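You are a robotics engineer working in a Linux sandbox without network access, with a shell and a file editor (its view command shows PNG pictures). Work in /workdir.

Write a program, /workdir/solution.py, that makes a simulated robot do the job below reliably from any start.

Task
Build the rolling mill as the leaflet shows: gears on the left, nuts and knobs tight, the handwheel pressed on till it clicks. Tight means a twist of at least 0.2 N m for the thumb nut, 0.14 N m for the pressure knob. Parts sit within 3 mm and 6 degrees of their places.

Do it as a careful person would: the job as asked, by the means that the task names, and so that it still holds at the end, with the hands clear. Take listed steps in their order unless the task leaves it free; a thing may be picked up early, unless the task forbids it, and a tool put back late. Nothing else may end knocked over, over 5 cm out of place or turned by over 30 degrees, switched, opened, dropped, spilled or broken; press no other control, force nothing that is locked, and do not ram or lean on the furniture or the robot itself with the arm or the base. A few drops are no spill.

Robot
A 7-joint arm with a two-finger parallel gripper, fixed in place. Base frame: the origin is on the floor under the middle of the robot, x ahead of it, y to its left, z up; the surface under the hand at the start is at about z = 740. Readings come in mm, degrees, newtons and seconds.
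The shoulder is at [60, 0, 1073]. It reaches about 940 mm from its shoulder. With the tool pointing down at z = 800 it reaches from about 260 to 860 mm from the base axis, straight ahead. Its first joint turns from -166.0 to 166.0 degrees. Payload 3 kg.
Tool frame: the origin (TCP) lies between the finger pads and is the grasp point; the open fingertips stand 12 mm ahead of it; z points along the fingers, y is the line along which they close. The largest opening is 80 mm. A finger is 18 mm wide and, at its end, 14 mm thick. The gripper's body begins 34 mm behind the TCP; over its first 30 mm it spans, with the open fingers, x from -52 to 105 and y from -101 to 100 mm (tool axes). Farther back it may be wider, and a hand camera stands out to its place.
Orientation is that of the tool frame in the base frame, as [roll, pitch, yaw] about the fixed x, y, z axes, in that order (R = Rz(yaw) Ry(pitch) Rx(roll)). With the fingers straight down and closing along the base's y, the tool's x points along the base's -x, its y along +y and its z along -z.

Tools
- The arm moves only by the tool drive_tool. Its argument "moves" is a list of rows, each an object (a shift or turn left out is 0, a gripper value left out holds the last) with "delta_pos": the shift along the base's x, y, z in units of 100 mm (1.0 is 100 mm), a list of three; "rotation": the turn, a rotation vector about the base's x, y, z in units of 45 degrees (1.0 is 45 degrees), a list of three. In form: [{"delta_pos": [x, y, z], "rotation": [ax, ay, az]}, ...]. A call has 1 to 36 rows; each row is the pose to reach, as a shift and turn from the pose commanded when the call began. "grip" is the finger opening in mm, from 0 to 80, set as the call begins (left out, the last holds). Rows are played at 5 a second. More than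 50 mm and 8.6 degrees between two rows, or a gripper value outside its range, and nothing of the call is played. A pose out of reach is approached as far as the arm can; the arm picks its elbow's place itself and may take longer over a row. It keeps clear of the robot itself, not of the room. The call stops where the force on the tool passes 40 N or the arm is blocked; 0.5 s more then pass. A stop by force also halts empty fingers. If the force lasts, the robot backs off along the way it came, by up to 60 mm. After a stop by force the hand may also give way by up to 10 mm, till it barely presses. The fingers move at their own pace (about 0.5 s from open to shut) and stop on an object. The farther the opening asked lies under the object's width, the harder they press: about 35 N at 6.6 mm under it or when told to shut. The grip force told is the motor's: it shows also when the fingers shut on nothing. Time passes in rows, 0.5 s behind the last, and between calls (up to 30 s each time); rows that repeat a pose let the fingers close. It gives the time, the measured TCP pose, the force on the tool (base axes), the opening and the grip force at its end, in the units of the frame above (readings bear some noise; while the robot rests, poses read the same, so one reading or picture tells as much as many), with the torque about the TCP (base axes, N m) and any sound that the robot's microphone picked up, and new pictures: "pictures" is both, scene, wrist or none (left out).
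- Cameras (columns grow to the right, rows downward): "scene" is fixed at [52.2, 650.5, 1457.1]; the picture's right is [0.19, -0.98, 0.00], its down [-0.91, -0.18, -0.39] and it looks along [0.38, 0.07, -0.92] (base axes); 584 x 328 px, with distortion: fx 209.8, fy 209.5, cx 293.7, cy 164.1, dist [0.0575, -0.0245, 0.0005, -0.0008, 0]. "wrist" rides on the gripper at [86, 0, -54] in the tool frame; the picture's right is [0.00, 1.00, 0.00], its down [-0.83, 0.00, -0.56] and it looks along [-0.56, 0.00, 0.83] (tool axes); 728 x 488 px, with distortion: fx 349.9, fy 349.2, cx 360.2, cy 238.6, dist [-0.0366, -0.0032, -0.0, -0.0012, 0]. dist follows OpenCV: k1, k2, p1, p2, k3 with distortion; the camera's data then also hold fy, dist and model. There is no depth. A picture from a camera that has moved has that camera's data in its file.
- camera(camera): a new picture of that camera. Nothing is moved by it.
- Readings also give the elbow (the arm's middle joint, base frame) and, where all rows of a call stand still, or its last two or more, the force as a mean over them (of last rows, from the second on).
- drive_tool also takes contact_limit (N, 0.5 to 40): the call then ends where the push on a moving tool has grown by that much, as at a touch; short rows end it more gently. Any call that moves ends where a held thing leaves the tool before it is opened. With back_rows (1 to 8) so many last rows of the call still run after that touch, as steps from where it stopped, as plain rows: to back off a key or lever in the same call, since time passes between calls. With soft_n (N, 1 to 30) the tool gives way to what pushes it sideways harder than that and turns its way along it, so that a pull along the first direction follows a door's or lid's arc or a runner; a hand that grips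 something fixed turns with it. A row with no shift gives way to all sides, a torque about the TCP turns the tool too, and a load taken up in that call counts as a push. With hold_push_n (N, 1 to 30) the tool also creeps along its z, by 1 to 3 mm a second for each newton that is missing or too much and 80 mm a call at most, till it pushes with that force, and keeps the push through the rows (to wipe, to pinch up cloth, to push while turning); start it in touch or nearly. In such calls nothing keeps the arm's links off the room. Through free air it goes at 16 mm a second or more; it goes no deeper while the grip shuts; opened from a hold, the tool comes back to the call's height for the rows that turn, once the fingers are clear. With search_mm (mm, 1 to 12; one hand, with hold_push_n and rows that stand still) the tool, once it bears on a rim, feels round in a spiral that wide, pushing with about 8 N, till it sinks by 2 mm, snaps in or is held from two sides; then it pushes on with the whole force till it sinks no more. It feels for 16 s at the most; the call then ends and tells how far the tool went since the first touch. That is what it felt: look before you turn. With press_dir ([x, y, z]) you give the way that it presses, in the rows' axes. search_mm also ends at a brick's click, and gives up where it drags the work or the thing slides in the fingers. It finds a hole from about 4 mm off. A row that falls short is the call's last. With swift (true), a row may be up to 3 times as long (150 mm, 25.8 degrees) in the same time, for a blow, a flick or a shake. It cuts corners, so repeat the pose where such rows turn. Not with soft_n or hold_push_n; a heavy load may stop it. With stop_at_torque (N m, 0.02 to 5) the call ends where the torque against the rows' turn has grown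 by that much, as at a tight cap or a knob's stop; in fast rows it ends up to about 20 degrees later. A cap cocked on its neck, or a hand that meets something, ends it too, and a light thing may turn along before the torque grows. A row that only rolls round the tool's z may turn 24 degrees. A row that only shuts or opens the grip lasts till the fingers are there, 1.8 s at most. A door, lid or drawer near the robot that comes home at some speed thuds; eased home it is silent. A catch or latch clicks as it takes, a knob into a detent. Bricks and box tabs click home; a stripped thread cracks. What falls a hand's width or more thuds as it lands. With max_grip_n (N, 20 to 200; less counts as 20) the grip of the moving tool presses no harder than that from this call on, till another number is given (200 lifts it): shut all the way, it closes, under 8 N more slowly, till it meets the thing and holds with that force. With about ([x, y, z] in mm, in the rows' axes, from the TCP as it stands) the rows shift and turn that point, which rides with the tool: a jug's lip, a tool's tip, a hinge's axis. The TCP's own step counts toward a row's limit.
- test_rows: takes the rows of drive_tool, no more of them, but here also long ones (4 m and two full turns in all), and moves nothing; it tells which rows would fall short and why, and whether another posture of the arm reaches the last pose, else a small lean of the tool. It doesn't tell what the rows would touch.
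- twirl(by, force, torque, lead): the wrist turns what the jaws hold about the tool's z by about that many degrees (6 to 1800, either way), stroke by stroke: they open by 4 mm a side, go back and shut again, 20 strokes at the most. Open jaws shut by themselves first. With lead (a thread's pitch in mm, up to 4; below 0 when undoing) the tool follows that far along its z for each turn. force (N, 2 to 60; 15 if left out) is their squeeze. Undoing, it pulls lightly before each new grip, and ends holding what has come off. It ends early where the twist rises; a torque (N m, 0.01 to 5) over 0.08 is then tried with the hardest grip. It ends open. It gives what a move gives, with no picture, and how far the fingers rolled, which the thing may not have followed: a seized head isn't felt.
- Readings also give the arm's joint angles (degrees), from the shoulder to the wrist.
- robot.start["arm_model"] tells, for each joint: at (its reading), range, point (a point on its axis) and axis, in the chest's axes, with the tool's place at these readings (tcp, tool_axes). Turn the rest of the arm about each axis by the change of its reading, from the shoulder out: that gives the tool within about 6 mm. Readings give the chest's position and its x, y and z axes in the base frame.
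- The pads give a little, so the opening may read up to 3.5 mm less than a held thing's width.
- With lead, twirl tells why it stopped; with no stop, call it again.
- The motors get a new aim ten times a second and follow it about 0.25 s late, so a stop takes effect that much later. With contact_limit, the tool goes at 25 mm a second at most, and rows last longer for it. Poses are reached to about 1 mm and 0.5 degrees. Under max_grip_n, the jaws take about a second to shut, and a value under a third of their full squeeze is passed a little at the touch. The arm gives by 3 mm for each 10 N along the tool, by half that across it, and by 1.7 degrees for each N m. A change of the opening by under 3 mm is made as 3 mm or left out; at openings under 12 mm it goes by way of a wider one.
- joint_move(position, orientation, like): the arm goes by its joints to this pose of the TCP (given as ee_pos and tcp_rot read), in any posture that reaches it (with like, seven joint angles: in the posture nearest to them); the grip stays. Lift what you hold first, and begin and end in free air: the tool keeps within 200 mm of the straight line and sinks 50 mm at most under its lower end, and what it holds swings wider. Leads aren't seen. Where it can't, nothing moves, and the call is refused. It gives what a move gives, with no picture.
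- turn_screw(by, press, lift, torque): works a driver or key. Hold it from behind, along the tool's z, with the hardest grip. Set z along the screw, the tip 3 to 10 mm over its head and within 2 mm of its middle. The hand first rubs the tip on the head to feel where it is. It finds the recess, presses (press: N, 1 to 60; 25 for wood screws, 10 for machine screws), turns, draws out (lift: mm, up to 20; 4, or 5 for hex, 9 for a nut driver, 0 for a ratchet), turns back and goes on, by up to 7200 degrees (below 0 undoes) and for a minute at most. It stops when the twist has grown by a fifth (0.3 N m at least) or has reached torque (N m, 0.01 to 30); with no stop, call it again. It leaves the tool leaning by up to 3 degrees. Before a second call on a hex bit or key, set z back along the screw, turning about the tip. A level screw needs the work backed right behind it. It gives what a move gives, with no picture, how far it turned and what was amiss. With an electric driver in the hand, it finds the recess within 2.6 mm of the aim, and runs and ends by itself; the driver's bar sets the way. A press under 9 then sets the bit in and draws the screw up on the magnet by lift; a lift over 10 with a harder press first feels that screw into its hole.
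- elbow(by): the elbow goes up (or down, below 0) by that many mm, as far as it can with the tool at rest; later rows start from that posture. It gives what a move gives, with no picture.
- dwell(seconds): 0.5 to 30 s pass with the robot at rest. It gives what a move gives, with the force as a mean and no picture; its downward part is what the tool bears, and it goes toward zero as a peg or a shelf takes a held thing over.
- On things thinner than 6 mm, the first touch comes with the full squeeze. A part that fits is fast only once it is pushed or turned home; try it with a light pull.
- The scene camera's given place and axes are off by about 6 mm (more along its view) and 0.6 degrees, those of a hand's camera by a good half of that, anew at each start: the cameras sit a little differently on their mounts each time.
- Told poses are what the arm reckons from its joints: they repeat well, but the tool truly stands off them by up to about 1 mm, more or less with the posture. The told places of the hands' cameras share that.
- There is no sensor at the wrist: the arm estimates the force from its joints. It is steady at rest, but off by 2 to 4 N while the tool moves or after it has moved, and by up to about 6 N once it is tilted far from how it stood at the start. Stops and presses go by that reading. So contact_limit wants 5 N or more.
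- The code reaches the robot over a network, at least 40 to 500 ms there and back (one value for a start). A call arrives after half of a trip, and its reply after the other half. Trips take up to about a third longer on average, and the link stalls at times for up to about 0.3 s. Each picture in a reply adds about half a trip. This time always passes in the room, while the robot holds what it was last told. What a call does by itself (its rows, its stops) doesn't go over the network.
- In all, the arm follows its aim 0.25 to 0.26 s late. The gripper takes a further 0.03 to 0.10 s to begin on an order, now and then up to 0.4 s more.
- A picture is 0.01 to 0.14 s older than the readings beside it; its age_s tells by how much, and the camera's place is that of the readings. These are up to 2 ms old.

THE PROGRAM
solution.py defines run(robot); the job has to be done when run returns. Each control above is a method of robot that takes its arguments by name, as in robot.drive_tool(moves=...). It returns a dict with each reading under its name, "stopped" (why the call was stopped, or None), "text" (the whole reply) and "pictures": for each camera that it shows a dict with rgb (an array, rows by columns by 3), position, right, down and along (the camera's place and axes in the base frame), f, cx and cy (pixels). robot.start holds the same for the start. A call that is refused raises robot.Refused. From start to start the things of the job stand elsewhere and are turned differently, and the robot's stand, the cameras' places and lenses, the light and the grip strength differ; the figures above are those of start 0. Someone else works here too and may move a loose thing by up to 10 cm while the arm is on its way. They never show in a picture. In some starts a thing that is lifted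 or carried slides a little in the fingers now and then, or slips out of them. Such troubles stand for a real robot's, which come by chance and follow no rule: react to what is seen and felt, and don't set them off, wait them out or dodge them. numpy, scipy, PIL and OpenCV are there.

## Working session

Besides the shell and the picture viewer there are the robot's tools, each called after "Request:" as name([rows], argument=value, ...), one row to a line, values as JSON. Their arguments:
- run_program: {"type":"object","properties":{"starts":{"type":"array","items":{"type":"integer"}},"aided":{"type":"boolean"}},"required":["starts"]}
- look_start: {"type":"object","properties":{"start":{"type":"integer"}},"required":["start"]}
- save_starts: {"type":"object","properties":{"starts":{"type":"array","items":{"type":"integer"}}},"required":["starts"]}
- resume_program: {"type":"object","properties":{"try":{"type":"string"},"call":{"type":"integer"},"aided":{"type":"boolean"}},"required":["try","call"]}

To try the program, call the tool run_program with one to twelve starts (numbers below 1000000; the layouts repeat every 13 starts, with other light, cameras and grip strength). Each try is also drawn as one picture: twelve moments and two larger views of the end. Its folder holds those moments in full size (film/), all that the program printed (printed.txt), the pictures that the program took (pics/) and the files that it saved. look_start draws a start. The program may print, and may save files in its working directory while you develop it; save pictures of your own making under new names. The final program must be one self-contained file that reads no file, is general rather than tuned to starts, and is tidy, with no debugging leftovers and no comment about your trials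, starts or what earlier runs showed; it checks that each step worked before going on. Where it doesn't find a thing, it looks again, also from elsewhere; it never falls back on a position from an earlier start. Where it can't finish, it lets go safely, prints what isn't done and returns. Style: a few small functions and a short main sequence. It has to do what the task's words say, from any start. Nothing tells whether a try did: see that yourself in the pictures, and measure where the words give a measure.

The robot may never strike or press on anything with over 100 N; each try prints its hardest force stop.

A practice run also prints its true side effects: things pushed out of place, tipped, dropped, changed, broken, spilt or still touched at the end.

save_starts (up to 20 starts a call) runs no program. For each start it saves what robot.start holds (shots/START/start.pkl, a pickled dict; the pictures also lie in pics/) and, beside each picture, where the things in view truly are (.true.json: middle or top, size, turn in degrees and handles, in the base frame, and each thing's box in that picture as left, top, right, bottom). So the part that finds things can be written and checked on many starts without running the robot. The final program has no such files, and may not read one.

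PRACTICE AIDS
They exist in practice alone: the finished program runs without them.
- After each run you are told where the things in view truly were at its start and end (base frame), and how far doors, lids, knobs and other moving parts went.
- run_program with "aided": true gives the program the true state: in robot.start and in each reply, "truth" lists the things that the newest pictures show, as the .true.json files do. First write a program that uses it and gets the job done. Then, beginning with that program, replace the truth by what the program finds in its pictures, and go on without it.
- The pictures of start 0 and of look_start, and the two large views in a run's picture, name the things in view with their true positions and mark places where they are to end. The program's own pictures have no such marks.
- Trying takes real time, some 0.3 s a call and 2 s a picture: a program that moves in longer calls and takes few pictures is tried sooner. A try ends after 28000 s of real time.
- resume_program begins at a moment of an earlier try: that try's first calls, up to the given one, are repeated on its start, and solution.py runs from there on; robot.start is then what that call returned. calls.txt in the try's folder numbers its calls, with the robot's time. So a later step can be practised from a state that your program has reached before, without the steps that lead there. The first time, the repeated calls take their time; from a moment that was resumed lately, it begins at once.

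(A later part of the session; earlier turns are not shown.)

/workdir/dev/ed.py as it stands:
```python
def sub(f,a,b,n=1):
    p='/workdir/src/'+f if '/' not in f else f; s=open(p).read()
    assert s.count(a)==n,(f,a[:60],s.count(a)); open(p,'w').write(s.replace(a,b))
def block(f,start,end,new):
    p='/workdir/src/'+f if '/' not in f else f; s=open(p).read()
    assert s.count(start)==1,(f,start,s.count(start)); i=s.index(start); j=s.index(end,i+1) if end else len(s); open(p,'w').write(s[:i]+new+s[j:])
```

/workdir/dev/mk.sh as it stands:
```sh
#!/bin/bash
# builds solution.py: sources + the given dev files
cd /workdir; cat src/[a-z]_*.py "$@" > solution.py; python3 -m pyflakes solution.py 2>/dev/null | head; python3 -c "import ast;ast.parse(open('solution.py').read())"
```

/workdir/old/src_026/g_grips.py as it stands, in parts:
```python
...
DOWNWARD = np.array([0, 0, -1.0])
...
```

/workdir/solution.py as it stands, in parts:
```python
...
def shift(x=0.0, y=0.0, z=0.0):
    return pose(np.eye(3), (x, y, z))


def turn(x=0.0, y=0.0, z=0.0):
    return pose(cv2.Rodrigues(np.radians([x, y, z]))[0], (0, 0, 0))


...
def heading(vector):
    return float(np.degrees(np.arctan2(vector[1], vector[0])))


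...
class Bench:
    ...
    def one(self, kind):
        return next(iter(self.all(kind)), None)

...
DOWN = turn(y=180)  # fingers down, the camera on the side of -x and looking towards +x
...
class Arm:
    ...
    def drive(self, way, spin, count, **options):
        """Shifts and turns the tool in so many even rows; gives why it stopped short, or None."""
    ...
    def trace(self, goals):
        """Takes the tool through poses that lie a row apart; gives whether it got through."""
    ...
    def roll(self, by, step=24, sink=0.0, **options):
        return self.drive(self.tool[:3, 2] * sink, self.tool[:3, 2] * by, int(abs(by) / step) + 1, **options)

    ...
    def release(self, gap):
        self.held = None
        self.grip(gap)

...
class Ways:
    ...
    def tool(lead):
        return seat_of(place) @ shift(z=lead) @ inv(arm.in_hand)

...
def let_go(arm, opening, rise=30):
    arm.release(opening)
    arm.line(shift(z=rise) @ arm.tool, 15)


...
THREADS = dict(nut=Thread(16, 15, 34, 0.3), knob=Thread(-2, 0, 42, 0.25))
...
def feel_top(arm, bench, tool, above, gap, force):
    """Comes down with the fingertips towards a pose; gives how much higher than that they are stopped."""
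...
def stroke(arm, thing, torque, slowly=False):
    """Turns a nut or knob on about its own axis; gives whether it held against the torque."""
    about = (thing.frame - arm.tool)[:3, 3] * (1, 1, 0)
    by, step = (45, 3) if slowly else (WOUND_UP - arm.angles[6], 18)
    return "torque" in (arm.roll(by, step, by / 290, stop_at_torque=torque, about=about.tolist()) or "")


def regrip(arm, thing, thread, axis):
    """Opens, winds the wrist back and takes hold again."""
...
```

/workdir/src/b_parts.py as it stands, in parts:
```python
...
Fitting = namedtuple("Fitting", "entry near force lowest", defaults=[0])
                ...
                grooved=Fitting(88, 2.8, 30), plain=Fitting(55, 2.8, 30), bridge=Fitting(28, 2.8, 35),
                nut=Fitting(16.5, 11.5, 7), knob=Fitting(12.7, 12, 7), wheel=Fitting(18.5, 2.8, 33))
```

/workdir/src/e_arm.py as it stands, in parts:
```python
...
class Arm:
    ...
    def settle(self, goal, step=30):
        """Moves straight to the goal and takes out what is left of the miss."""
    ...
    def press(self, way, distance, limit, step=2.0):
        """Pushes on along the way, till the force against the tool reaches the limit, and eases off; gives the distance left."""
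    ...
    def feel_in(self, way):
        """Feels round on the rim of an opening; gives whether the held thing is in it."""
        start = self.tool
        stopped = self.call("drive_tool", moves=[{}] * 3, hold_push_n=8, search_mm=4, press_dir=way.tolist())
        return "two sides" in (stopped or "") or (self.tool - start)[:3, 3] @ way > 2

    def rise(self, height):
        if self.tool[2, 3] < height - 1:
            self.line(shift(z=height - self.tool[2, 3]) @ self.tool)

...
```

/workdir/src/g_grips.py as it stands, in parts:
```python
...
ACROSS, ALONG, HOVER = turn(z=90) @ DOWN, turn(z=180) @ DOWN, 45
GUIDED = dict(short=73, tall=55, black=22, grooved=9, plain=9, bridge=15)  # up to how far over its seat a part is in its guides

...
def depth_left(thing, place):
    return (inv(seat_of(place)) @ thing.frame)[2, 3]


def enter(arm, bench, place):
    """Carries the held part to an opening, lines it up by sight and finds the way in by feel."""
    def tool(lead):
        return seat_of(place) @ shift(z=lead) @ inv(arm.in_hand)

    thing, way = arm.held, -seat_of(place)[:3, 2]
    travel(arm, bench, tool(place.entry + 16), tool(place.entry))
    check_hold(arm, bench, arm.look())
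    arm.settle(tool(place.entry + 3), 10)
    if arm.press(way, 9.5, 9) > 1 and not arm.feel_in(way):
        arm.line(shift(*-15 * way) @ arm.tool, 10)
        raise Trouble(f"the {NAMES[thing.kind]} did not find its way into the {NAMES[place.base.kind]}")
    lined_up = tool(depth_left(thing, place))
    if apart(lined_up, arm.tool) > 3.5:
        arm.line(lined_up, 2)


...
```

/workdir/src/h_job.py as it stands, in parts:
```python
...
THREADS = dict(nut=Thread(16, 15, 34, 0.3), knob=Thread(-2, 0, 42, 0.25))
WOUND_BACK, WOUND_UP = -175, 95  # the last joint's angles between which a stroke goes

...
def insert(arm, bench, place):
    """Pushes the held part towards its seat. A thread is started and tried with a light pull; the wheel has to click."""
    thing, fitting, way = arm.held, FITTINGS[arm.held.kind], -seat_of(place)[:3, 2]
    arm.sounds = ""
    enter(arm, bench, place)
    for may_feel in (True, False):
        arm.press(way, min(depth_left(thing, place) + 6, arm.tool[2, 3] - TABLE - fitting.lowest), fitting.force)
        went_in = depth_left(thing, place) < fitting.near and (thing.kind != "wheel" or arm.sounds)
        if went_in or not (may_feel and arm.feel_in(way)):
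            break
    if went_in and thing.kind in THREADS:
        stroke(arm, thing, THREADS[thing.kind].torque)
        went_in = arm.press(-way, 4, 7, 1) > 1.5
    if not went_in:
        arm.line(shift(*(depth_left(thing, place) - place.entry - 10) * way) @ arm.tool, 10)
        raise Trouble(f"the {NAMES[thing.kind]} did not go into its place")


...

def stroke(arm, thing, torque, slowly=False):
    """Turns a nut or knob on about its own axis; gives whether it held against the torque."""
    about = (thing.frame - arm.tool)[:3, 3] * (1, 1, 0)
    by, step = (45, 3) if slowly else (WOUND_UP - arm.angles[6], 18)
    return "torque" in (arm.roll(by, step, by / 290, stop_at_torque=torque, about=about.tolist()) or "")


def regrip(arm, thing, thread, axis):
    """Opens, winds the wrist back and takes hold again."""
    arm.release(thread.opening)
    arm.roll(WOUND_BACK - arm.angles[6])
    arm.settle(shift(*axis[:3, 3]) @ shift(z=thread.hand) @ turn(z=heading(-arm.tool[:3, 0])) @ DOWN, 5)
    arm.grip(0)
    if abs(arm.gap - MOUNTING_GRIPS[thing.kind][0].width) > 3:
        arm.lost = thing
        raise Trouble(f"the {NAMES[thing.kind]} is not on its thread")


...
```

```bash
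cd /workdir; for r in 012_start12 013_start12; do echo == $r; grep -n -B6 -A12 "twirl" runs/$r/solution.py | head -70; cut -c1-400 runs/$r/printed.txt | tail -30; done
```

```text
== 012_start12
426-        G=M@shift(side*SIDE,side*POST_Y,0)
427-        a.goto(G@shift(z=145)@rel); a.look()
428-        for z in (137,135):
429-            a.press(G@shift(z=z)@rel,f'nut{z}',n=1,step=3)
430-        a.line(G@shift(z=125)@rel,step=2,contact_limit=6); a.s('touch'); a.look()
431-        for i in range(4):
432:            a.note(robot.twirl(by=1800,force=15,torque=0.3,lead=1.5)); a.s('twirl'); print(a.reply['text'])
433-            a.look()
434-            if a.reply['stopped']: break
435-        a.grip(45); a.up(); a.look()
stops so far: 3, the hardest at 42 N
fingers rolled: 0.0
strokes: 0
stopped: the jaws are shut, and hold nothing
grip [   1.3 -202.1   14.1] F [ 0.3 -1.7  1.6] gap 0.0
lift [   1.9 -202.5   54.1] F [-0.1 -1.7  0.6] gap 0.0
up [ -17.3 -170.3  220.3] F [ 0.  -2.7  0.4] gap 0.0
grip [   1.1 -201.5   14. ] F [ 0.  -0.2  1.2] gap 0.0
lift [   0.9 -201.5   53.9] F [-1.9 -0.3  0.5] gap 0.0
up [ -17.6 -171.1  220.2] F [-1.  -1.9 -0.9] gap 0.0
nut137 [-47.4 -26.5 150.8] F [0.5 0.2 1.6] gap 0.0
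nut135 [-47.3 -26.5 149.4] F [0.5 0.1 1.8] gap 0.0
touch [-47.6 -26.2 143.9] F [ 0.2 -0.2  2.5] gap 0.0 stopped in row 6: the force on the tool changed by as much as was asked; the commanded pose now lies on the row's line, as far along as the tool got
twirl [-47.6 -26.1 143.9] F [ 0.4 -0.1  2.2] gap 0.0 fingers rolled: 0.0 strokes: 0 stopped: the jaws are shut, and hold nothing
time_s: 404.6
ee_pos: [503.7, 212.0, 883.9]
tcp_rot: [180.0, 0.0, -90.5]
contact_force: [0.4, -0.1, 2.2]
mean force: [0.43, -0.12, 2.27]
torque: [-0.04, 0.1, -0.11]
finger_gap: 0.0
finger_force: 27.8
joint angles: [26.7, 8.8, -1.2, 139.1, 0.4, 32.1, -64.3]
elbow: [177.1, 57.1, 1373.1]
chest position: [0.1, 0.2, 1072.8]
chest axes: [[1.0, 0.0, 0.0], [0.0, 1.0, 0.0], [0.0, 0.0, 1.0]]
stops so far: 3, the hardest at 42 N
fingers rolled: 0.0
strokes: 0
stopped: the jaws are shut, and hold nothing
== 013_start12
440-        a.goto(G@shift(z=145)@rel,h=905); a.s('over'); a.look()
441-        if a.gap<3: return
442-        for z in (137,135):
443-            a.press(G@shift(z=z)@rel,f'nut{z}',n=1,step=3)
444-        a.line(G@shift(z=125)@rel,step=2,contact_limit=6); a.s('touch'); a.look()
445-        for i in range(4):
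446:            a.note(robot.twirl(by=1800,force=15,torque=0.3,lead=1.5)); a.s('twirl'); print(a.reply['torque'],a.reply['time_s'])
447-            a.look()
448-            if a.reply['stopped']: break
449-        a.grip(45); a.up(); a.look()
{'name': 'thumb nut', 'centre': [387.0, 134.0, 747.0], 'size': [26.0, 26.0, 15.0], 'yaw': 126.0, 'tilt': 0, 'foot_top_z': [740.0, 755.0]}
grip [  30.4 -142.2   13.5] F [-2.1 -0.1  1.4] gap 25.2
lift [  30.5 -142.5   63.5] F [ 2.3 -1.6 -0.2] gap 25.2
over [ 47.4  26.4 158.2] F [-1.   0.3  2.3] gap 25.2
nut137 [ 47.6  26.6 150.9] F [ 0.  -0.4  3.7] gap 25.2
nut135 [ 47.7  26.6 148.5] F [ 0.1 -0.3  3.6] gap 25.2
touch [ 47.2  26.5 138.8] F [ 0.1 -0.8  3.8] gap 24.9 stopped in row 7: the force on the tool changed by as much as was asked; the commanded pose now lies on the row's line, as far along as the tool got
twirl [ 47.7  25.9 133.2] F [-0.8 -1.   1.7] gap 39.8 fingers rolled: 1110.0 strokes: 7
[0.14, -0.18, 0.04] 404.9
twirl [ 47.4  26.3 132. ] F [ 0.  -1.2  0.6] gap 38.9 fingers rolled: 900.0 strokes: 6
[0.06, -0.03, 0.05] 466.1
twirl [ 46.6  26.7 131.8] F [-0.2 -1.9  1.8] gap 39.5 fingers rolled: 720.0 strokes: 6
[0.11, 0.02, 0.12] 528.7
twirl [ 58.3  46.4 132. ] F [-0.5 -1.6  0.6] gap 0.0 fingers rolled: 41.0 strokes: 1 stopped: the grip shut on nothing
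[0.04, -0.04, -0.07] 561.6
{'name': 'thumb nut', 'centre': [379.0, 161.0, 747.0], 'size': [26.0, 26.0, 15.0], 'yaw': 56.0, 'tilt': 0, 'foot_top_z': [740.0, 755.0]}
{'name': 'thumb nut', 'centre': [379.0, 161.0, 747.0], 'size': [26.0, 26.0, 15.0], 'yaw': 56.0, 'tilt': 0, 'foot_top_z': [740.0, 755.0]}
grip [   3.4 -150.8   13.7] F [ 1.  -2.4  1.7] gap 25.2
lift [   3.7 -151.1   63.1] F [-1.1 -1.3 -0.1] gap 25.2
over [-47.3 -27.1 159.1] F [-0.6 -1.7  0.5] gap 25.2
nut137 [-47.3 -25.9 149.9] F [ 0.1 -1.5  1.2] gap 25.2
nut135 [-47.7 -27.3 148.6] F [ 0.  -1.   0.9] gap 25.2
touch [-47.8 -26.6 139. ] F [-1.3 -1.   2.2] gap 25.2 stopped in row 7: the force on the tool changed by as much as was asked; the commanded pose now lies on the row's line, as far along as the tool got
twirl [-47.7 -26.7 140.5] F [-1.  -1.5  1.1] gap 39.2 fingers rolled: 1070.0 strokes: 7
[-0.03, -0.12, -0.06] 653.7
twirl [-47.8 -26.7 140.2] F [ 1.3 -0.8  0.6] gap 59.4 fingers rolled: 471.0 strokes: 7
[0.0, 0.1, -0.09] 723.6
twirl [-47.1 -27.3 140.7] F [ 0.3 -1.1  1.5] gap 39.2 fingers rolled: 621.0 strokes: 6 stopped: the twist at the wrist rose to the torque asked for
[0.06, 0.01, -0.04] 780.5
```

```bash
cd /workdir; cat src/c_view.py
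```

```text
# ---------------------------------------------------------------- pictures, and fitting shapes to them

def paint_tests(rgb):
    """For each paint and pixel, how well the colour fits (0 to 200, 100 is the border), judged against the table's wood."""
    red, green, blue = np.log(cv2.GaussianBlur(rgb, (0, 0), 0.8) + 3).transpose(2, 0, 1)
    warm, yellow = red - green, green - blue
    wood = (abs(warm - 0.35) < 0.2) & (abs(yellow - 0.42) < 0.22)
    warm, yellow = warm - np.median(np.r_[warm[wood], 0.35]), yellow - np.median(np.r_[yellow[wood], 0.42])
    lime = 0.3 * yellow - warm
    weight = ((abs(lime) < 0.05) & (abs(yellow) < 0.15)) * np.exp(green) + 0.01
    light = green - cv2.blur(weight * green, (61, 61)) / cv2.blur(weight, (61, 61))
    tests = np.zeros((8,) + light.shape, np.float32)
    tests[WOOD] = np.minimum(2 - abs(lime) / 0.03, 2.5 - abs(yellow) / 0.08)
    tests[GREEN] = (-warm - 0.37) / 0.06
    tests[RED] = (warm - np.minimum(0.7 * yellow, 0.4 * yellow) - 0.17) / 0.08
    tests[BRASS] = np.minimum((yellow - 0.2) / 0.1, (lime - 0.04) / 0.04)
    tests[PINE] = np.minimum((lime - 0.065) / 0.03, 2.5 - abs(yellow - 0.06) / 0.08)
    pale = -tests[[GREEN, RED, BRASS]].max(0)
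    tests[STEEL] = np.minimum((-yellow - 0.15) / 0.08, pale)
    tests[BLACK] = np.minimum(np.maximum(np.minimum(tests[STEEL], (0.2 - light) / 0.3), (-light - 0.7) / 0.2), pale)
    tests[PAPER] = np.minimum(tests[STEEL], light / 0.2)
    tests[BRASS] = np.maximum(tests[BRASS], np.minimum((light - 0.7) / 0.15, (yellow + 0.3) / 0.1))
    return np.uint8(100 + 100 * tests.clip(-1, 1))


def window(image, corner, shape):
    """A piece of an image, filled with 0 beyond its border."""
    return cv2.warpAffine(image, np.c_[np.eye(2), -np.asarray(corner)], shape[::-1], flags=cv2.INTER_NEAREST)


def grown(mask, by):
    return cv2.dilate(mask.astype(np.uint8), np.ones((2 * by + 1,) * 2)) > 0


def patches(mask, least):
    """The connected patches of a mask, largest first, each as its pixels (column, row)."""
    _, labels, stats, _ = cv2.connectedComponentsWithStats(cv2.medianBlur(mask.astype(np.uint8), 3))
    order = 1 + np.argsort(-stats[1:, 4])
    return [np.argwhere(labels == i)[:, ::-1] for i in order if stats[i, 4] >= least]


class View:
    """A picture of the hand camera. `mount` corrects the camera's told place on the hand."""

    def __init__(self, picture, mount, tool, gap):
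        rgb = np.asarray(picture["rgb"], np.float32)
        self.tone, self.tests = np.uint8(cv2.GaussianBlur(np.sqrt(rgb + 4) * 15.8, (0, 0), 0.7)), paint_tests(rgb)
        axes = np.array([picture["right"], picture["down"], picture["along"]]).T
        self.told = pose(Rotation.from_matrix(axes).as_matrix(), picture["position"])
        self.focal = np.array([picture["f"], picture.get("fy", picture["f"])])
        self.centre = np.array([picture["cx"], picture["cy"]])
        self.lens = np.array(picture.get("dist", np.zeros(5)), float)
        self.mount, self.size, self.fingers = mount, rgb.shape[:2], (finger_shape(round(gap)), tool)
        self.clear = ~grown(self.painted(*self.fingers) > 0, 6)
        self.forget()

    @property
    def frame(self):
        return self.told @ self.mount

    @property
    def eye(self):
        return self.frame[:3, 3]

    def pixels(self, points):
        local = (points - self.eye) @ self.frame[:3, :3]
        x, y = (np.clip(local[..., i] / np.maximum(local[..., 2], 1e-3), -1.6, 1.6) for i in (0, 1))
        k1, k2, p1, p2, k3 = self.lens
        r = x * x + y * y
        radial = 1 + r * (k1 + r * (k2 + r * k3))
        return self.centre + self.focal * np.stack([x * radial + 2 * p1 * x * y + p2 * (r + 2 * x * x),
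                                                    y * radial + p1 * (r + 2 * y * y) + 2 * p2 * x * y], -1)

    def ground(self, pixels, height=TABLE):
        """Where the pixels' rays come down to the height."""
        flat = cv2.undistortPoints(((pixels - self.centre) / self.focal).reshape(-1, 1, 2), np.eye(3), self.lens)[:, 0]
        rays = np.c_[flat, np.ones(len(flat))] @ self.frame[:3, :3].T
        return self.eye + rays * (height - self.eye[2]) / np.minimum(rays[:, 2:], -1e-3)

    def marks(self, shape, frame):
        """The shape's edge rows that lie in the picture and behind nothing known."""
        rows = shape.seen_from(moved(inv(frame), self.eye))
        points = moved(frame, rows[:, :3])
        uv = self.pixels(points)
        shown = np.all((uv > 8) & (uv < np.array(self.size[::-1]) - 8), -1)
        for screen, local, low, high in self.screens:
            near = shown & np.all((uv > low) & (uv < high), -1)
            if near.any():
                shown[near] = ~screen.hides(moved(local, points[near]), moved(local, self.eye), 0.3)
        return rows[shown]

    def outline(self, shape, frame):
        """The corner of a window round the shape, and the shape's paint at each of its pixels."""
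        uv = self.pixels(moved(frame, shape.corners))
        corner, eye = np.floor(uv.min(0)), moved(inv(frame), self.eye)
        paints = np.zeros(np.int32(uv.max(0) - corner + 2)[::-1], np.uint8)
        rings = np.split((uv - corner) * 8, np.cumsum([len(block.corners) for block in shape.blocks]))
        for block, ring in sorted(zip(shape.blocks, rings), key=lambda pair: -pair[0].outside(eye)):
            ring = ring - 5 * unit(ring - ring.mean(0))  # the fill runs over by half a pixel
            cv2.fillConvexPoly(paints, cv2.convexHull(np.int32(ring + 0.5)), block.paint, shift=3)
        return corner, paints

    def painted(self, shape, frame):
        corner, paints = self.outline(shape, frame)
        return window(paints, -corner, self.size)

    def forget(self, table=None, leaflet=None):
        """Starts over with no thing known. Only pixels of the table count, and not those of the leaflet."""
        self.screens, self.counts = [], np.uint8(self.clear)
        self.claim(*self.fingers)
        if table:
            rows, columns = np.mgrid[1.5:self.size[0]:4, 1.5:self.size[1]:4]
            spots = self.ground(np.c_[columns.ravel(), rows.ravel()])
            free = table.outside(spots) < 0
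            if leaflet:
                free &= ~leaflet.shape.hides(moved(inv(leaflet.frame), spots), moved(inv(leaflet.frame), self.eye), 3)
            self.counts &= cv2.resize(np.uint8(free).reshape(rows.shape), self.size[::-1], interpolation=cv2.INTER_NEAREST)

    def claim(self, shape, frame):
        """Puts a known thing in the picture: it hides what is behind it, and its pixels speak for no other."""
        corner, paints = self.outline(shape, frame)
        self.screens.append((shape, inv(frame), corner - 2, corner + paints.shape[::-1] + 2))
        corner, paints = corner - 3, np.pad(paints, 3)
        own = [grown(paints == paint, 2) & grown(window(self.tests[paint], corner, paints.shape) > 100, 1) for paint in shape.paints]
        self.counts &= 1 - window(np.uint8(np.any(own, 0)), -corner, self.size)

    def unclaimed(self, paints):
        return (self.tests[list(paints)].max(0) > 140) & (self.counts > 0)

    def cover(self, shape, frame, reach=0):
        """Slides the shape level, by up to `reach` pixels, to where most of its paints show. Gives that pose,
        the area that speaks for it less the area against it, and the area that counts (square mm)."""
        corner, paints = self.outline(shape, frame)
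        size, middle = tuple(np.add(paints.shape, 2 * reach)), moved(frame, shape.middle)
        counts = window(self.counts, corner - reach, size)
        wood, *tests = (np.float32(window(self.tests[paint], corner - reach, size)) / 100 - 1 for paint in (WOOD, *shape.paints))
        gains = sum(cv2.matchTemplate(np.maximum(test, np.minimum(-wood, 0.2)) * counts, np.float32(paints == paint), cv2.TM_CCORR)
                    for paint, test in zip(shape.paints, tests))
        _, gain, _, best = cv2.minMaxLoc(gains)
        area = window(counts, best, paints.shape)[paints > 0].sum()
        scale = (moved(inv(self.frame), middle)[2] / self.focal[0]) ** 2
        way = self.ground(self.pixels(middle) + best - reach, middle[2])[0] - middle if reach else np.zeros(3)
        return shift(*way) @ frame, gain * scale, area * scale

    def match(self, rows, frame, blur):
        """For each edge row: its normal in the picture, where along that the picture has an edge
        (blur in pixels), and how sure that edge is (0 to 1)."""
        if len(rows) == 0:
            return np.zeros((0, 2)), np.zeros(0), np.zeros(0)
        uv = self.pixels(moved(frame, rows[:, :3]))
        along = unit(self.pixels(moved(frame, rows[:, :3] + 0.2 * rows[:, 3:6])) - uv)
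        normal, steps = along[:, ::-1] * (1, -1), np.arange(-2.5 * blur - 2, 2.5 * blur + 2.01, 0.5)
        lines = [np.float32((uv + side * along)[:, None] + normal[:, None] * steps[:, None]) for side in (-1.5, 0, 1.5)]
        profile = np.mean([cv2.remap(self.tone, line, None, cv2.INTER_CUBIC, None, cv2.BORDER_REPLICATE) for line in lines], 0)
        slope = norm(profile[:, 2:] - profile[:, :-2], axis=-1)
        before, here, after = slope[:, :-2], slope[:, 1:-1], slope[:, 2:]
        offset = steps[2:-2] + 0.25 * ((after - before) / np.maximum(2 * here - before - after, 1e-3)).clip(-1, 1)
        pull = ((here >= before) & (here > after)) * here ** 2 / (here ** 2 + 40) * np.exp(-0.5 * (offset / blur) ** 2)
        weight = pull * np.sqrt(here)
        target = (uv * normal).sum(1) + (weight * offset).sum(1) / np.maximum(weight.sum(1), 1e-9)
        return normal, target, pull.max(1)


ANY_WAY = np.eye(6)
LEVEL = ANY_WAY[[0, 1, 5]]


def fit(views, shape, frame, ways, axes=np.eye(4), blurs=(3, 2, 1.5, 1, 1), calibrate=False):
    """Moves a shape onto the edges in the views, by the `ways` (shifts along and turns about the axes, through
    the shape's middle); `calibrate` also frees the camera's mount."""
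    for count, blur in enumerate(blurs):
        if count % 3 == 0:
            marks = [view.marks(shape, frame) for view in views]
        pivot = pose(axes[:3, :3], moved(frame, shape.middle))
        nudged = [pivot @ twist(0.01 * way) @ inv(pivot) @ frame for way in ways]
        rows, misses, weights = [], [], []
        for view, seen in zip(views, marks):
            normal, target, sure = view.match(seen, frame, blur)
            cases = [frame, *nudged, *(view.frame @ twist(-0.01 * way) @ inv(view.frame) @ frame for way in ANY_WAY if calibrate)]
            across = (view.pixels(np.array([moved(each, seen[:, :3]) for each in cases])) * normal).sum(-1)
            rows.append((across[1:] - across[0]).T / 0.01)
            misses.append(target - across[0])
            weights.append(sure)
        rows, misses, weights = np.vstack(rows), np.concatenate(misses), np.concatenate(weights)
        step = np.linalg.solve((rows.T * weights) @ rows + 0.5 * np.eye(rows.shape[1]), (rows.T * weights) @ misses)
        frame = pivot @ twist(step[:len(ways)] @ ways) @ inv(pivot) @ frame
        if calibrate:
            mount = views[0].mount @ twist(step[len(ways):])
            for view in views:
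                view.mount = mount
    return frame


Verdict = namedtuple("Verdict", "merit paint edges area")


def judge(views, shape, frame):
    """How well a pose explains the views: a merit to rank poses by, the shares of its paint and of its edges
    that show as they should, and the area that was looked at."""
    gain, area = np.sum([view.cover(shape, frame)[1:] for view in views], 0)
    sure = np.concatenate([view.match(view.marks(shape, frame), frame, 1)[2] for view in views])
    return Verdict(gain + 6 * shape.step * (sure - 0.35).sum(), gain / (area + 1), sure.sum() / (len(sure) + 5), area)
```

```bash
cd /workdir; cat dev/k1.py dev/k2.py dev/lib.py; grep -n "STEP" runs/041_start71/log.txt runs/041_start70/log.txt runs/041_start64/log.txt| grep -E "knob|nut"
```

```text
# k1.py RUN.. : held knobs at check_hold, with what came of it
exec(open('dev/lib.py').read())
import re
ims=[]
for r in sys.argv[1:]:
    d=rundir(r); s=open(d+'/log.txt').read(); D=pickle.load(open(d+'/trace.pkl','rb'))
    for m in re.finditer(r'pic (\d+)\n *> check_hold.*?\n(.*?)([<!] (insert|set_down)[^\n]*)',s,re.S):
        n=int(m[1]); L=[x for x in D['looks'] if x['n']==n][0]
        if L['held'][0]!='knob': continue
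        v,b,L=load_look(d,n,D); bad='!' in m[3] or 'search' in m[2]
        print(r,n,'search' in m[2],re.findall(r'enter left.*?\]',m[2]),m[3][:70])
        if bad: ims.append(text(overlay(v,[(SHAPES['knob'],L['tool']@L['held'][1])],25,380,True),f'{r[-2:]} {n} {m[4]}'))
sheet(ims,n=4)
import re,glob,sys,numpy as np
np.set_printoptions(precision=1,suppress=True,sign=' ')
kind=sys.argv[1]
for f in sorted(sum([glob.glob(f'runs/{r}*/log.txt') for r in sys.argv[2:]],[])):
    s=open(f).read()
    for part in re.split(r'\n> mount ',s)[1:]:
        if not part.startswith(kind) or '> insert' not in part: continue
        ins=part[part.index('> insert'):]; ins=re.split(r'[<!] insert',ins)[0]+re.search(r'[<!] insert.*',ins)[0]
        h=re.search(r'check_hold tcp in part \[(.*?)\].*?(err\[.*?\])? ?(tilt.*?)? ?p[-0-9.]+ e.*refit (\[.*?\])',ins)
        if not h: continue
        z=float(h[1].split()[2]); rows=re.findall(r'\. \d+ (\d+)s d\d+ (\{.*?\})? ?\[(.*?)\] t\d+ F \[(.*?)\].*?q[-0-9,]+ *(.*)',ins[h.end():])
        P=[np.array(r[2].split(),float) for r in rows]; i=next((i for i,r in enumerate(rows) if 'search' in r[1]),None)
        j=(i-1 if i else next(k for k,r in enumerate(rows) if 'contact' in r[1])); top={'knob':156.5,'nut':117.5}[kind]
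        print(f[5:8],f[14:17].strip('/'),'touch',P[j][:2],f'{P[j][2]-z-top:.1f}','' if i is None else f"srch {int(rows[i][0])-int(rows[i-1][0])}s {P[i]-P[j]} {'SANK' if 'sank' in rows[i][4] else rows[i][4][:20]}",h[2] or '',h[4],'FAIL' if '! insert' in ins else '')
import pickle,glob,sys,time,os
for f in sorted(glob.glob('/workdir/src/[a-z]_*.py')): exec(compile(open(f).read(),f,'exec'))
np.set_printoptions(precision=2,suppress=True,linewidth=170)
KINDS={'short bearing':'short','tall bearing':'tall','black bearing':'black','grooved roller':'grooved','plain roller':'plain','mill bridge':'bridge','thumb nut':'nut','pressure knob':'knob','red handwheel':'wheel','screw holder':'holder','roller rest':'rest','leaflet':'leaflet'}
CAMPOSE=pose(np.array([[0,1,0],[-.827,0,-.562],[-.562,0,.827]]).T,(86,0,-54))
def mkview(p,gap=80,mount=np.eye(4)):
    axes=np.array([p["right"],p["down"],p["along"]]).T
    v=View(p,mount,pose(axes,p['position'])@inv(CAMPOSE),gap); v.rgb=np.asarray(p['rgb']); return v
def rgb_of(v): return v.rgb if hasattr(v,'rgb') else ((v.tone/15.8)**2-4).clip(0,255)
def edge_px(v,items):
    pts=[np.zeros((0,2))]
    for sh,T in items:
        P=moved(T,sh.seen_from(moved(inv(T),v.eye))[:,:3]); pts.append(v.pixels(P))
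    return np.vstack(pts)
def whole(v,things,k=1):
    im=cv2.resize((255*(rgb_of(v)[...,::-1]/255)**.75).astype(np.uint8),None,fx=k,fy=k); im=np.ascontiguousarray(im)
    m=cv2.resize(v.counts,im.shape[1::-1])==0; im[m]=im[m]*.6
    for p in edge_px(v,[(t.shape,t.frame) for t in things]): cv2.circle(im,tuple(np.round((p+.5)*k*16-8).astype(int)),6,(255,255,0),-1,cv2.LINE_8,4)
    for t in things: cv2.putText(im,t.kind,tuple((v.pixels(t.middle)*k+(12,-12)).astype(int)),0,.4,(0,255,255),1)
    return im
def overlay(v,items,pad=15,size=300,flip=False):
    pts=edge_px(v,items)
    if len(pts)==0: return np.zeros((size,size,3),np.uint8)
    lo=pts.min(0)-pad;hi=pts.max(0)+pad;c=(lo+hi)/2;k=size/(hi-lo).max()
    n=size; s=-k if flip else k
    M=np.array([[s,0,n/2-s*c[0]],[0,s,n/2-s*c[1]]])
    im=cv2.warpAffine((255*(rgb_of(v)[...,::-1]/255)**.75).astype(np.uint8),M,(n,n),flags=cv2.INTER_CUBIC)
    for p in pts@M[:,:2].T+M[:,2]: cv2.circle(im,tuple(np.round(p*16).astype(int)),12,(255,255,0),-1,cv2.LINE_AA,4)
    return im
def sheet(ims,name='/workdir/dev/a.png',n=3):
    ims=list(ims); ims+= [np.zeros_like(ims[0])]*((-len(ims))%n)
    cv2.imwrite(name,np.vstack([np.hstack(ims[i:i+n]) for i in range(0,len(ims),n)]))
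def text(im,s): cv2.putText(im,s,(3,13),0,.45,(0,255,255),1); return im
def compare(things,truth):
    out=[]; used=set()
    for t in truth:
        k=KINDS[t['name']]; c=np.array(t['centre']); m=[x for x in things if x.kind==k and norm(x.middle-c)<15]
        if not m: out.append(f'MISSING {k}{c}'); continue
        x=m[0]; used.add(id(x)); tilt=angle(x.frame[:3,2],(0,0,1)); v=getattr(x,'verdict',None)
        bad=norm(x.middle-c)>6 or (k not in('grooved','plain') and abs(tilt-t['tilt'])>8)
        if bad or (v and (v.paint<.65 or v.edges<.5)): out.append(f"{'BAD ' if bad else ''}{k} d{norm(x.middle-c):.1f} t{tilt:.0f}/{t['tilt']}"+(f" p{v.paint:.2f} e{v.edges:.2f}" if v else ''))
    out+=[f'EXTRA {x.kind}{x.middle.round()}' for x in things if id(x) not in used and x.kind not in('mill','leaflet','rest','holder')]
    return out

def load_survey(f):
    LOG,mount,things,start=pickle.load(open(f,'rb')); vs=[]
    for p,tool,gap,tr in LOG: v=View(p,mount,tool,gap); vs.append(v)
    truth=list({(t['name'],tuple(t['centre'])):t for *_,tr in LOG for t in tr if t['name']!='leaflet'}.values())
    return vs,truth,[fr for k,fr,_ in things if k=='mill'][0],start

def load_look(d,n,D=None):
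    """view, bench, look record of picture n of a run"""
    D=D or pickle.load(open(d+'/trace.pkl','rb')); L=[x for x in D['looks'] if x['n']==n][0]
    f=sorted(glob.glob(d+'/pics/*_wrist.png'),key=lambda s:int(s.split('/')[-1].split('_')[0]))[n]; rgb=cv2.imread(f)[...,::-1]
    v=View(dict(L['cam'],rgb=rgb),L['mount'],L['tool'],L['gap']); v.rgb=rgb
    b=Bench(); b.table=None if L['table'] is None else Block(L['table'],L['table']+(0,0,2000),WOOD)
    b.things=[Thing(k,fr,SHAPES[k] if k!='leaflet' else leaflet_shape(2*h[0]),None if lo else np.eye(4)) for k,fr,lo,h in L['things']]
    return v,b,L
def rundir(r): return glob.glob(f'/workdir/runs/{r}*')[0]
runs/041_start71/log.txt:645:> mount nut [ 47.5  26.5 117.5] STEP 9 at call 424
runs/041_start71/log.txt:787:> mount nut [-47.5 -26.5 117.5] STEP 10 at call 546
runs/041_start71/log.txt:1059:> mount knob [ 47.5   0.  156.5] STEP 11 at call 742
runs/041_start71/log.txt:1254:> mount knob [-47.5  -0.  156.5] STEP 12 at call 895
runs/041_start70/log.txt:701:> mount nut [ 47.5  26.5 117.5] STEP 9 at call 454
runs/041_start70/log.txt:818:> mount nut [-47.5 -26.5 117.5] STEP 10 at call 551
runs/041_start70/log.txt:929:> mount knob [ 47.5   0.  156.5] STEP 11 at call 642
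runs/041_start64/log.txt:923:> mount nut [ 47.5  26.5 117.5] STEP 9 at call 580
runs/041_start64/log.txt:1043:> mount nut [-47.5 -26.5 117.5] STEP 10 at call 680
runs/041_start64/log.txt:1156:> mount knob [ 47.5   0.  156.5] STEP 11 at call 773
runs/041_start64/log.txt:1445:> mount knob [-47.5  -0.  156.5] STEP 12 at call 972
```

```bash
cd /workdir; cat > dev/x4.py <<'EOF'

# ---- experiment: twist readings
RESUME=('/workdir/runs/041_start71/trace.pkl',10,13)
def _tz(arm): return round(float(np.array(arm.reply['torque'])@-arm.tool[:3,2]),2)
def tighten(arm, bench, thing):
    thread, axis, holds = THREADS[thing.kind], bench.one("mill").frame @ thing.seat, 0
    thing.frame = axis
    for n in range(14):
        regrip(arm, thing, thread, axis)
        T=[_tz(arm)]; q0=arm.angles[6]
        st=stroke(arm, thing, .4); T.append(_tz(arm)); q1=arm.angles[6]
        about = (thing.frame - arm.tool)[:3, 3] * (1, 1, 0)
        for k in range(3):
            arm.roll(2,2,about=about.tolist()); T.append(_tz(arm))
        arm.drive(np.zeros(3),np.zeros(3),2); T.append(_tz(arm)); ff=arm.reply['finger_force']
        arm.release(thread.opening); T.append(_tz(arm))
        arm.drive(np.zeros(3),np.zeros(3),2); T.append(_tz(arm))
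        print(thing.kind,n,f'{q1-q0:.0f}',st,T,ff,arm.sounds)
        holds+=st
        if st and abs(T[-3]-T[-1])>.25 and holds>=3: break
    let_go(arm, thread.opening, 28)
    top = shift(*axis[:3, 3]) @ shift(z=thread.top + 12) @ turn(z=heading(-arm.tool[:3, 0])) @ DOWN
    print('high',feel_top(arm, bench, top, 13, 13, 7))
EOF
dev/mk.sh dev/trace.py dev/x4.py; grep -n "RESUME" solution.py | head
```

```text
1724:RESUME=globals().get('RESUME')
1727:    if RESUME:
1728:        D=pickle.load(open(RESUME[0],'rb')); S=D['snaps'][RESUME[1]]
1735:        if not RESUME: return _run(robot)
1738:        _T.snaps=D['snaps'][:RESUME[1]]
1739:        for step in STEPS[RESUME[1]:RESUME[2]]: persist(arm,bench,lambda:mount(arm,bench,*step),'x')
1745:RESUME=('/workdir/runs/041_start71/trace.pkl',10,13)
```

Request:
resume_program(try="041_start71", call=546)

```text
start 71: the program ran to its end; ended at 2370 s after 704 calls; force stops 1, the hardest at 40 N; side effects: none; picture: runs/042_start71/film.png
truly, at the start (base frame, mm): short bearing middle [327.0, 665.0, 749.0], turned -119.0 degrees; tall bearing middle [286.0, 755.0, 756.0], turned -136.0 degrees; black bearing middle [-77.0, 796.0, 754.0], turned 149.0 degrees; short bearing middle [424.0, 244.0, 749.0], turned 126.0 degrees; tall bearing middle [370.0, 606.0, 756.0], turned 83.0 degrees; black bearing middle [572.0, 401.0, 754.0], turned -141.0 degrees; grooved roller middle [46.0, 769.0, 764.0], turned 35.0 degrees; plain roller middle [111.0, 806.0, 764.0], turned -142.0 degrees; mill bridge middle [436.0, 525.0, 756.0], turned 45.0 degrees; thumb nut middle [25.0, 580.0, 747.0], turned 27.0 degrees; pressure knob middle [473.0, 335.0, 752.0], turned -173.0 degrees; thumb nut middle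 [214.0, 430.0, 747.0], turned 117.0 degrees; pressure knob middle [577.0, 559.0, 752.0], turned 108.0 degrees; red handwheel middle [332.0, 403.0, 758.0], turned -63.0 degrees; screw holder middle [467.0, 410.0, 748.0], turned -45.0 degrees
truly, at the end (base frame, mm): tall bearing middle [189.0, 631.0, 800.0], turned 135.0 degrees; short bearing middle [189.0, 631.0, 775.0], turned 135.0 degrees; black bearing middle [189.0, 632.0, 831.0], turned 135.0 degrees; grooved roller middle [218.0, 602.0, 784.0], turned 44.0 degrees; plain roller middle [227.0, 594.0, 817.0], turned -134.0 degrees; mill bridge middle [223.0, 598.0, 862.0], turned 135.0 degrees; thumb nut middle [171.0, 612.0, 865.0], turned -100.0 degrees; pressure knob middle [190.0, 632.0, 871.0], turned 132.0 degrees; thumb nut middle [275.0, 583.0, 865.0], turned -133.0 degrees; pressure knob middle [257.0, 565.0, 871.0], turned -62.0 degrees; red handwheel middle [332.0, 403.0, 758.0], turned -63.0 degrees; roller rest middle [79.0, 788.0, 746.0], turned -51.0 degrees; leaflet middle [439.0, 824.0, 873.0], turned -46.0 degrees; screw holder middle [467.0, 410.0, 748.0], turned -45.0 degrees
3, -0.01, -0.02, -0.04] 34.1 
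nut 7 203 True [0.07, -0.07, 0.29, 0.34, 0.41, 0.17, 0.12, 0.12] 34.0 
nut 8 14 True [-0.04, -0.01, 0.44, 0.23, 0.19, 0.18, 0.1, 0.1] 33.7 
nut 9 243 False [-0.1, 0.05, -0.01, 0.27, 0.26, 0.15, -0.1, -0.1] 33.7 
nut 10 38 True [-0.27, 0.15, 0.45, 0.46, 0.4, 0.3, 0.11, 0.11] 33.9 
nut 11 4 True [0.06, 0.22, 0.29, 0.33, 0.14, 0.01, -0.0, -0.01] 33.6 
nut 12 34 True [-0.32, 0.0, 0.55, 0.43, 0.26, 0.11, 0.06, 0.06] 34.4 
nut 13 243 False [-0.01, -0.07, -0.01, -0.04, -0.03, -0.07, -0.14, -0.14] 33.5 
high 0.6999999999999336
knob 0 240 False [0.03, -0.09, -0.1, -0.15, -0.17, -0.19, -0.23, -0.23] 34.1 
knob 1 234 False [-0.05, -0.08, -0.06, -0.15, -0.25, -0.25, -0.16, -0.15] 34.2 
knob 2 233 False [-0.1, -0.01, -0.03, 0.05, 0.03, 0.02, -0.05, -0.05] 33.9 
knob 3 235 False [-0.08, -0.01, -0.06, -0.02, 0.02, 0.02, -0.07, -0.07] 34.0 
knob 4 235 False [0.19, -0.16, -0.19, -0.23, -0.19, -0.25, -0.19, -0.19] 33.9 
knob 5 234 False [-0.01, 0.07, 0.09, 0.03, 0.01, 0.01, -0.0, -0.0] 33.9 
knob 6 234 False [-0.21, -0.0, -0.08, -0.05, -0.09, -0.09, -0.15, -0.14] 34.0 
knob 7 201 True [-0.17, -0.19, 0.03, 0.02, 0.05, 0.05, -0.11, -0.11] 33.8 
knob 8 20 True [0.11, 0.0, 0.24, 0.22, 0.24, 0.19, 0.04, 0.04] 33.8 
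knob 9 10 True [-0.15, -0.08, 0.13, 0.21, 0.24, 0.18, -0.02, -0.02] 33.8 
knob 10 9 True [-0.14, -0.16, 0.13, 0.13, 0.14, 0.16, -0.17, -0.17] 33.9 
high 0.5000000000000018
knob 0 230 False [-0.14, -0.16, -0.09, -0.2, -0.16, -0.17, -0.18, -0.18] 33.9 
knob 1 230 False [-0.16, -0.01, -0.03, 0.02, 0.08, 0.07, 0.06, 0.06] 34.1 
knob 2 228 False [-0.06, 0.11, 0.17, 0.2, 0.17, 0.15, 0.11, 0.12] 33.7 
knob 3 230 False [-0.18, 0.14, 0.23, 0.25, 0.12, 0.12, 0.07, 0.07] 33.9 
knob 4 230 False [-0.08, -0.01, -0.03, 0.08, 0.1, 0.07, 0.05, 0.05] 34.2 
knob 5 229 False [-0.2, -0.02, 0.12, 0.05, 0.08, 0.07, 0.06, 0.06] 33.9 
knob 6 230 False [-0.01, -0.06, -0.03, -0.03, 0.08, 0.04, 0.02, 0.03] 33.8 
knob 7 118 True [-0.03, 0.05, 0.24, 0.28, 0.27, 0.24, 0.1, 0.1] 33.5 
knob 8 11 True [-0.04, 0.02, 0.3, 0.21, 0.21, 0.17, -0.01, -0.02] 33.7 
knob 9 9 True [0.23, -0.04, 0.03, 0.06, 0.13, 0.07, -0.08, -0.09] 33.8 
knob 10 14 True [-0.05, -0.18, 0.13, 0.16, 0.15, 0.15, -0.05, -0.06] 34.2 
knob 11 9 True [0.05, -0.06, 0.07, 0.11, 0.11, 0.07, -0.04, -0.03] 33.7 
knob 12 24 True [0.09, -0.08, 0.14, 0.18, 0.29, 0.28, 0.04, 0.03] 34.4 
knob 13 9 True [0.08, -0.05, -0.0, 0.04, 0.05, 0.04, -0.13, -0.14] 34.1 
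high 0.7000000000000473
calls 1250 pics 44 cpu 36 t 2370
```

```bash
cd /workdir; cat > /tmp/e1.py <<'EOF'
exec(open('/workdir/dev/ed.py').read())
sub('g_grips.py','''def enter(arm, bench, place):''','''def tap_in(arm, place):
    """Feels for a hole with light taps, since a knob dragged over the rim tilts in the fingers; gives whether it is in."""
    over, rim = arm.tool, place.entry
    for aside in TAPS:
        arm.rise(over[2, 3])
        arm.settle(shift(*aside) @ over)
        arm.press(DOWNWARD, 9.5, 6)
        rim = max(rim, depth_left(arm.held, place))
        if depth_left(arm.held, place) < rim - 1.6:
            return True
    return False


def enter(arm, bench, place):''')
sub('g_grips.py','''    if arm.press(way, 9.5, 9) > 1 and not arm.feel_in(way):
''','''    if not (tap_in(arm, place) if thing.kind == "knob" else arm.press(way, 9.5, 9) <= 1 or arm.feel_in(way)):
''')
sub('g_grips.py','''GUIDED = dict''','''TAPS = [radius * turn(z=by)[:3, 0] for radius, step in ((0, 360), (1.8, 60), (3.6, 30)) for by in range(0, 360, step)]
GUIDED = dict''')
sub('b_parts.py','knob=Fitting(12.7, 12, 7)','knob=Fitting(12.7, 16, 7)')
block('h_job.py','def stroke(','def regrip','''def stroke(arm, thing, by, torque):
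    """Turns a nut or knob on about its own axis; gives whether it held against the torque."""
    about = (thing.frame - arm.tool)[:3, 3] * (1, 1, 0)
    return "torque" in (arm.roll(by, 18, by / 290, stop_at_torque=torque, about=about.tolist()) or "")


''')
sub('h_job.py','stroke(arm, thing, THREADS[thing.kind].torque)','stroke(arm, thing, WOUND_UP - arm.angles[6], TWIST)')
sub('h_job.py','''WOUND_BACK, WOUND_UP''','''TWIST, TEST_TWIST = 0.35, 0.25
WOUND_BACK, WOUND_UP''')
EOF
python3 /tmp/e1.py
cat > dev/x4.py <<'EOF'

# ---- experiment: twist probes
RESUME=('/workdir/runs/041_start71/trace.pkl',10,13)
def tighten(arm, bench, thing):
    thread, axis, holds = THREADS[thing.kind], bench.one("mill").frame @ thing.seat, 0
    thing.frame = axis
    for n in range(13):
        regrip(arm, thing, thread, axis); out=''
        for k in range(9):
            q0=arm.angles[6]; tq=(.2,.25,.3)[k%3]
            st=stroke(arm, thing, 24, tq); out+=f" {'S' if st else '-'}{arm.angles[6]-q0:.0f}"
        print(thing.kind[0],n,out)
    let_go(arm, thread.opening, 28)
    top = shift(*axis[:3, 3]) @ shift(z=thread.top + 12) @ turn(z=heading(-arm.tool[:3, 0])) @ DOWN
    print('high',feel_top(arm, bench, top, 13, 13, 7))
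EOF
dev/mk.sh dev/trace.py dev/x4.py
```

```text
(no output)
```

Request:
resume_program(try="041_start71", call=546)

```text
start 71: the program ran to its end; ended at 2239 s after 728 calls; force stops 0; side effects: none; picture: runs/043_start71/film.png
truly, at the start (base frame, mm): short bearing middle [327.0, 665.0, 749.0], turned -119.0 degrees; tall bearing middle [286.0, 755.0, 756.0], turned -136.0 degrees; black bearing middle [-77.0, 796.0, 754.0], turned 149.0 degrees; short bearing middle [424.0, 244.0, 749.0], turned 126.0 degrees; tall bearing middle [370.0, 606.0, 756.0], turned 83.0 degrees; black bearing middle [572.0, 401.0, 754.0], turned -141.0 degrees; grooved roller middle [46.0, 769.0, 764.0], turned 35.0 degrees; plain roller middle [111.0, 806.0, 764.0], turned -142.0 degrees; mill bridge middle [436.0, 525.0, 756.0], turned 45.0 degrees; thumb nut middle [25.0, 580.0, 747.0], turned 27.0 degrees; pressure knob middle [473.0, 335.0, 752.0], turned -173.0 degrees; thumb nut middle [214.0, 430.0, 747.0], turned 117.0 degrees; pressure knob middle [577.0, 559.0, 752.0], turned 108.0 degrees; red handwheel middle [332.0, 403.0, 758.0], turned -63.0 degrees; screw holder middle [467.0, 410.0, 748.0], turned -45.0 degrees
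truly, at the end (base frame, mm): grooved roller middle [218.0, 602.0, 784.0], turned 44.0 degrees; plain roller middle [227.0, 594.0, 817.0], turned -134.0 degrees; mill bridge middle [223.0, 598.0, 862.0], turned 135.0 degrees; thumb nut middle [171.0, 612.0, 865.0], turned 129.0 degrees; pressure knob middle [190.0, 631.0, 871.0], turned 131.0 degrees; thumb nut middle [275.0, 583.0, 865.0], turned -133.0 degrees; pressure knob middle [257.0, 565.0, 871.0], turned -65.0 degrees; red handwheel middle [332.0, 403.0, 758.0], turned -63.0 degrees; roller rest middle [79.0, 788.0, 746.0], turned -51.0 degrees; leaflet middle [439.0, 824.0, 873.0], turned -46.0 degrees; screw holder middle [467.0, 410.0, 748.0], turned -45.0 degrees
n 0  -22 -22 -21 -22 -22 -22 -22 -22 -22
n 1  -22 -22 -22 -22 -22 -22 -22 -21 -22
n 2  -22 -22 -22 -22 S21 -22 S22 -22 -22
n 3  -22 -22 -22 -22 S22 -22 -22 -22 -22
n 4  -22 -22 -22 -22 -22 -22 -22 -22 -22
n 5  -22 S14 -22 -22 -22 -22 -22 -22 -22
n 6  -22 -22 -22 -21 -22 -22 -22 -22 -22
n 7  -22 -22 -22 -22 -22 -22 -22 -22 -22
n 8  -22 -22 -22 -22 -22 S18 -22 -22 -22
n 9  S1 S1 -22 S3 S1 S1 S1 S1 S2
n 10  S2 S11 S2 S0 S1 S0 S0 S2 S0
n 11  S20 S2 S1 S1 S0 S2 S0 S1 S18
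n 12  S2 S16 S1 S0 S1 S7 S3 S10 S2
high 0.6999999999999336
k 0  -22 -23 -22 -22 -23 -23 -22 -22 -23
k 1  -22 -23 -23 -22 -23 -23 -22 -22 S23
k 2  -22 -23 -22 -22 -23 -23 -23 -22 -21
k 3  -22 -23 -22 -23 -21 -22 -23 -23 -23
k 4  -22 -22 -23 S14 -23 -22 -23 -23 S17
k 5  -22 -22 -22 -23 -23 -22 -22 -23 -22
k 6  -22 -21 -22 -22 -23 -22 S18 -22 -23
k 7  -21 -22 -22 -22 -23 -22 -22 S22 -23
k 8  -22 -22 -22 -22 -22 -22 S21 -22 S16
k 9  S2 S8 S9 S7 S8 S11 S8 S11 S8
k 10  S11 S9 S8 S9 S11 S6 S9 S4 S7
k 11  S4 S5 S7 S10 S6 S6 S3 S8 S12
k 12  S8 S8 S10 S5 S10 S5 S4 S9 S8
high 1.6999999999999336
k 0  -22 -22 -22 -22 -22 -22 -22 -21 -22
k 1  -22 -22 -22 -22 -22 -22 -22 -22 -22
k 2  -22 -22 -22 S22 -22 -22 S17 -22 -22
k 3  S22 -22 -22 -22 -22 -22 -22 -22 -22
k 4  -22 -22 -22 -22 -22 -22 S13 -22 -22
k 5  -22 -22 -22 -22 -22 -22 -22 -22 -23
k 6  -22 -22 -22 -22 -22 -22 -22 -22 -22
k 7  -22 -22 -22 -22 -22 -22 -22 -22 -22
k 8  -22 -22 -22 -22 -22 -22 S10 -22 S15
k 9  S2 S11 S10 S5 S5 S10 S2 S11 S11
k 10  S3 S10 S11 S3 S5 S10 S3 S10 S11
k 11  S3 S12 S5 S4 S8 S14 S8 S5 S10
k 12  S1 S9 S5 S3 S6 S5 S8 S4 S10
high 1.0000000000000018
calls 1274 pics 24 cpu 20 t 2239
```

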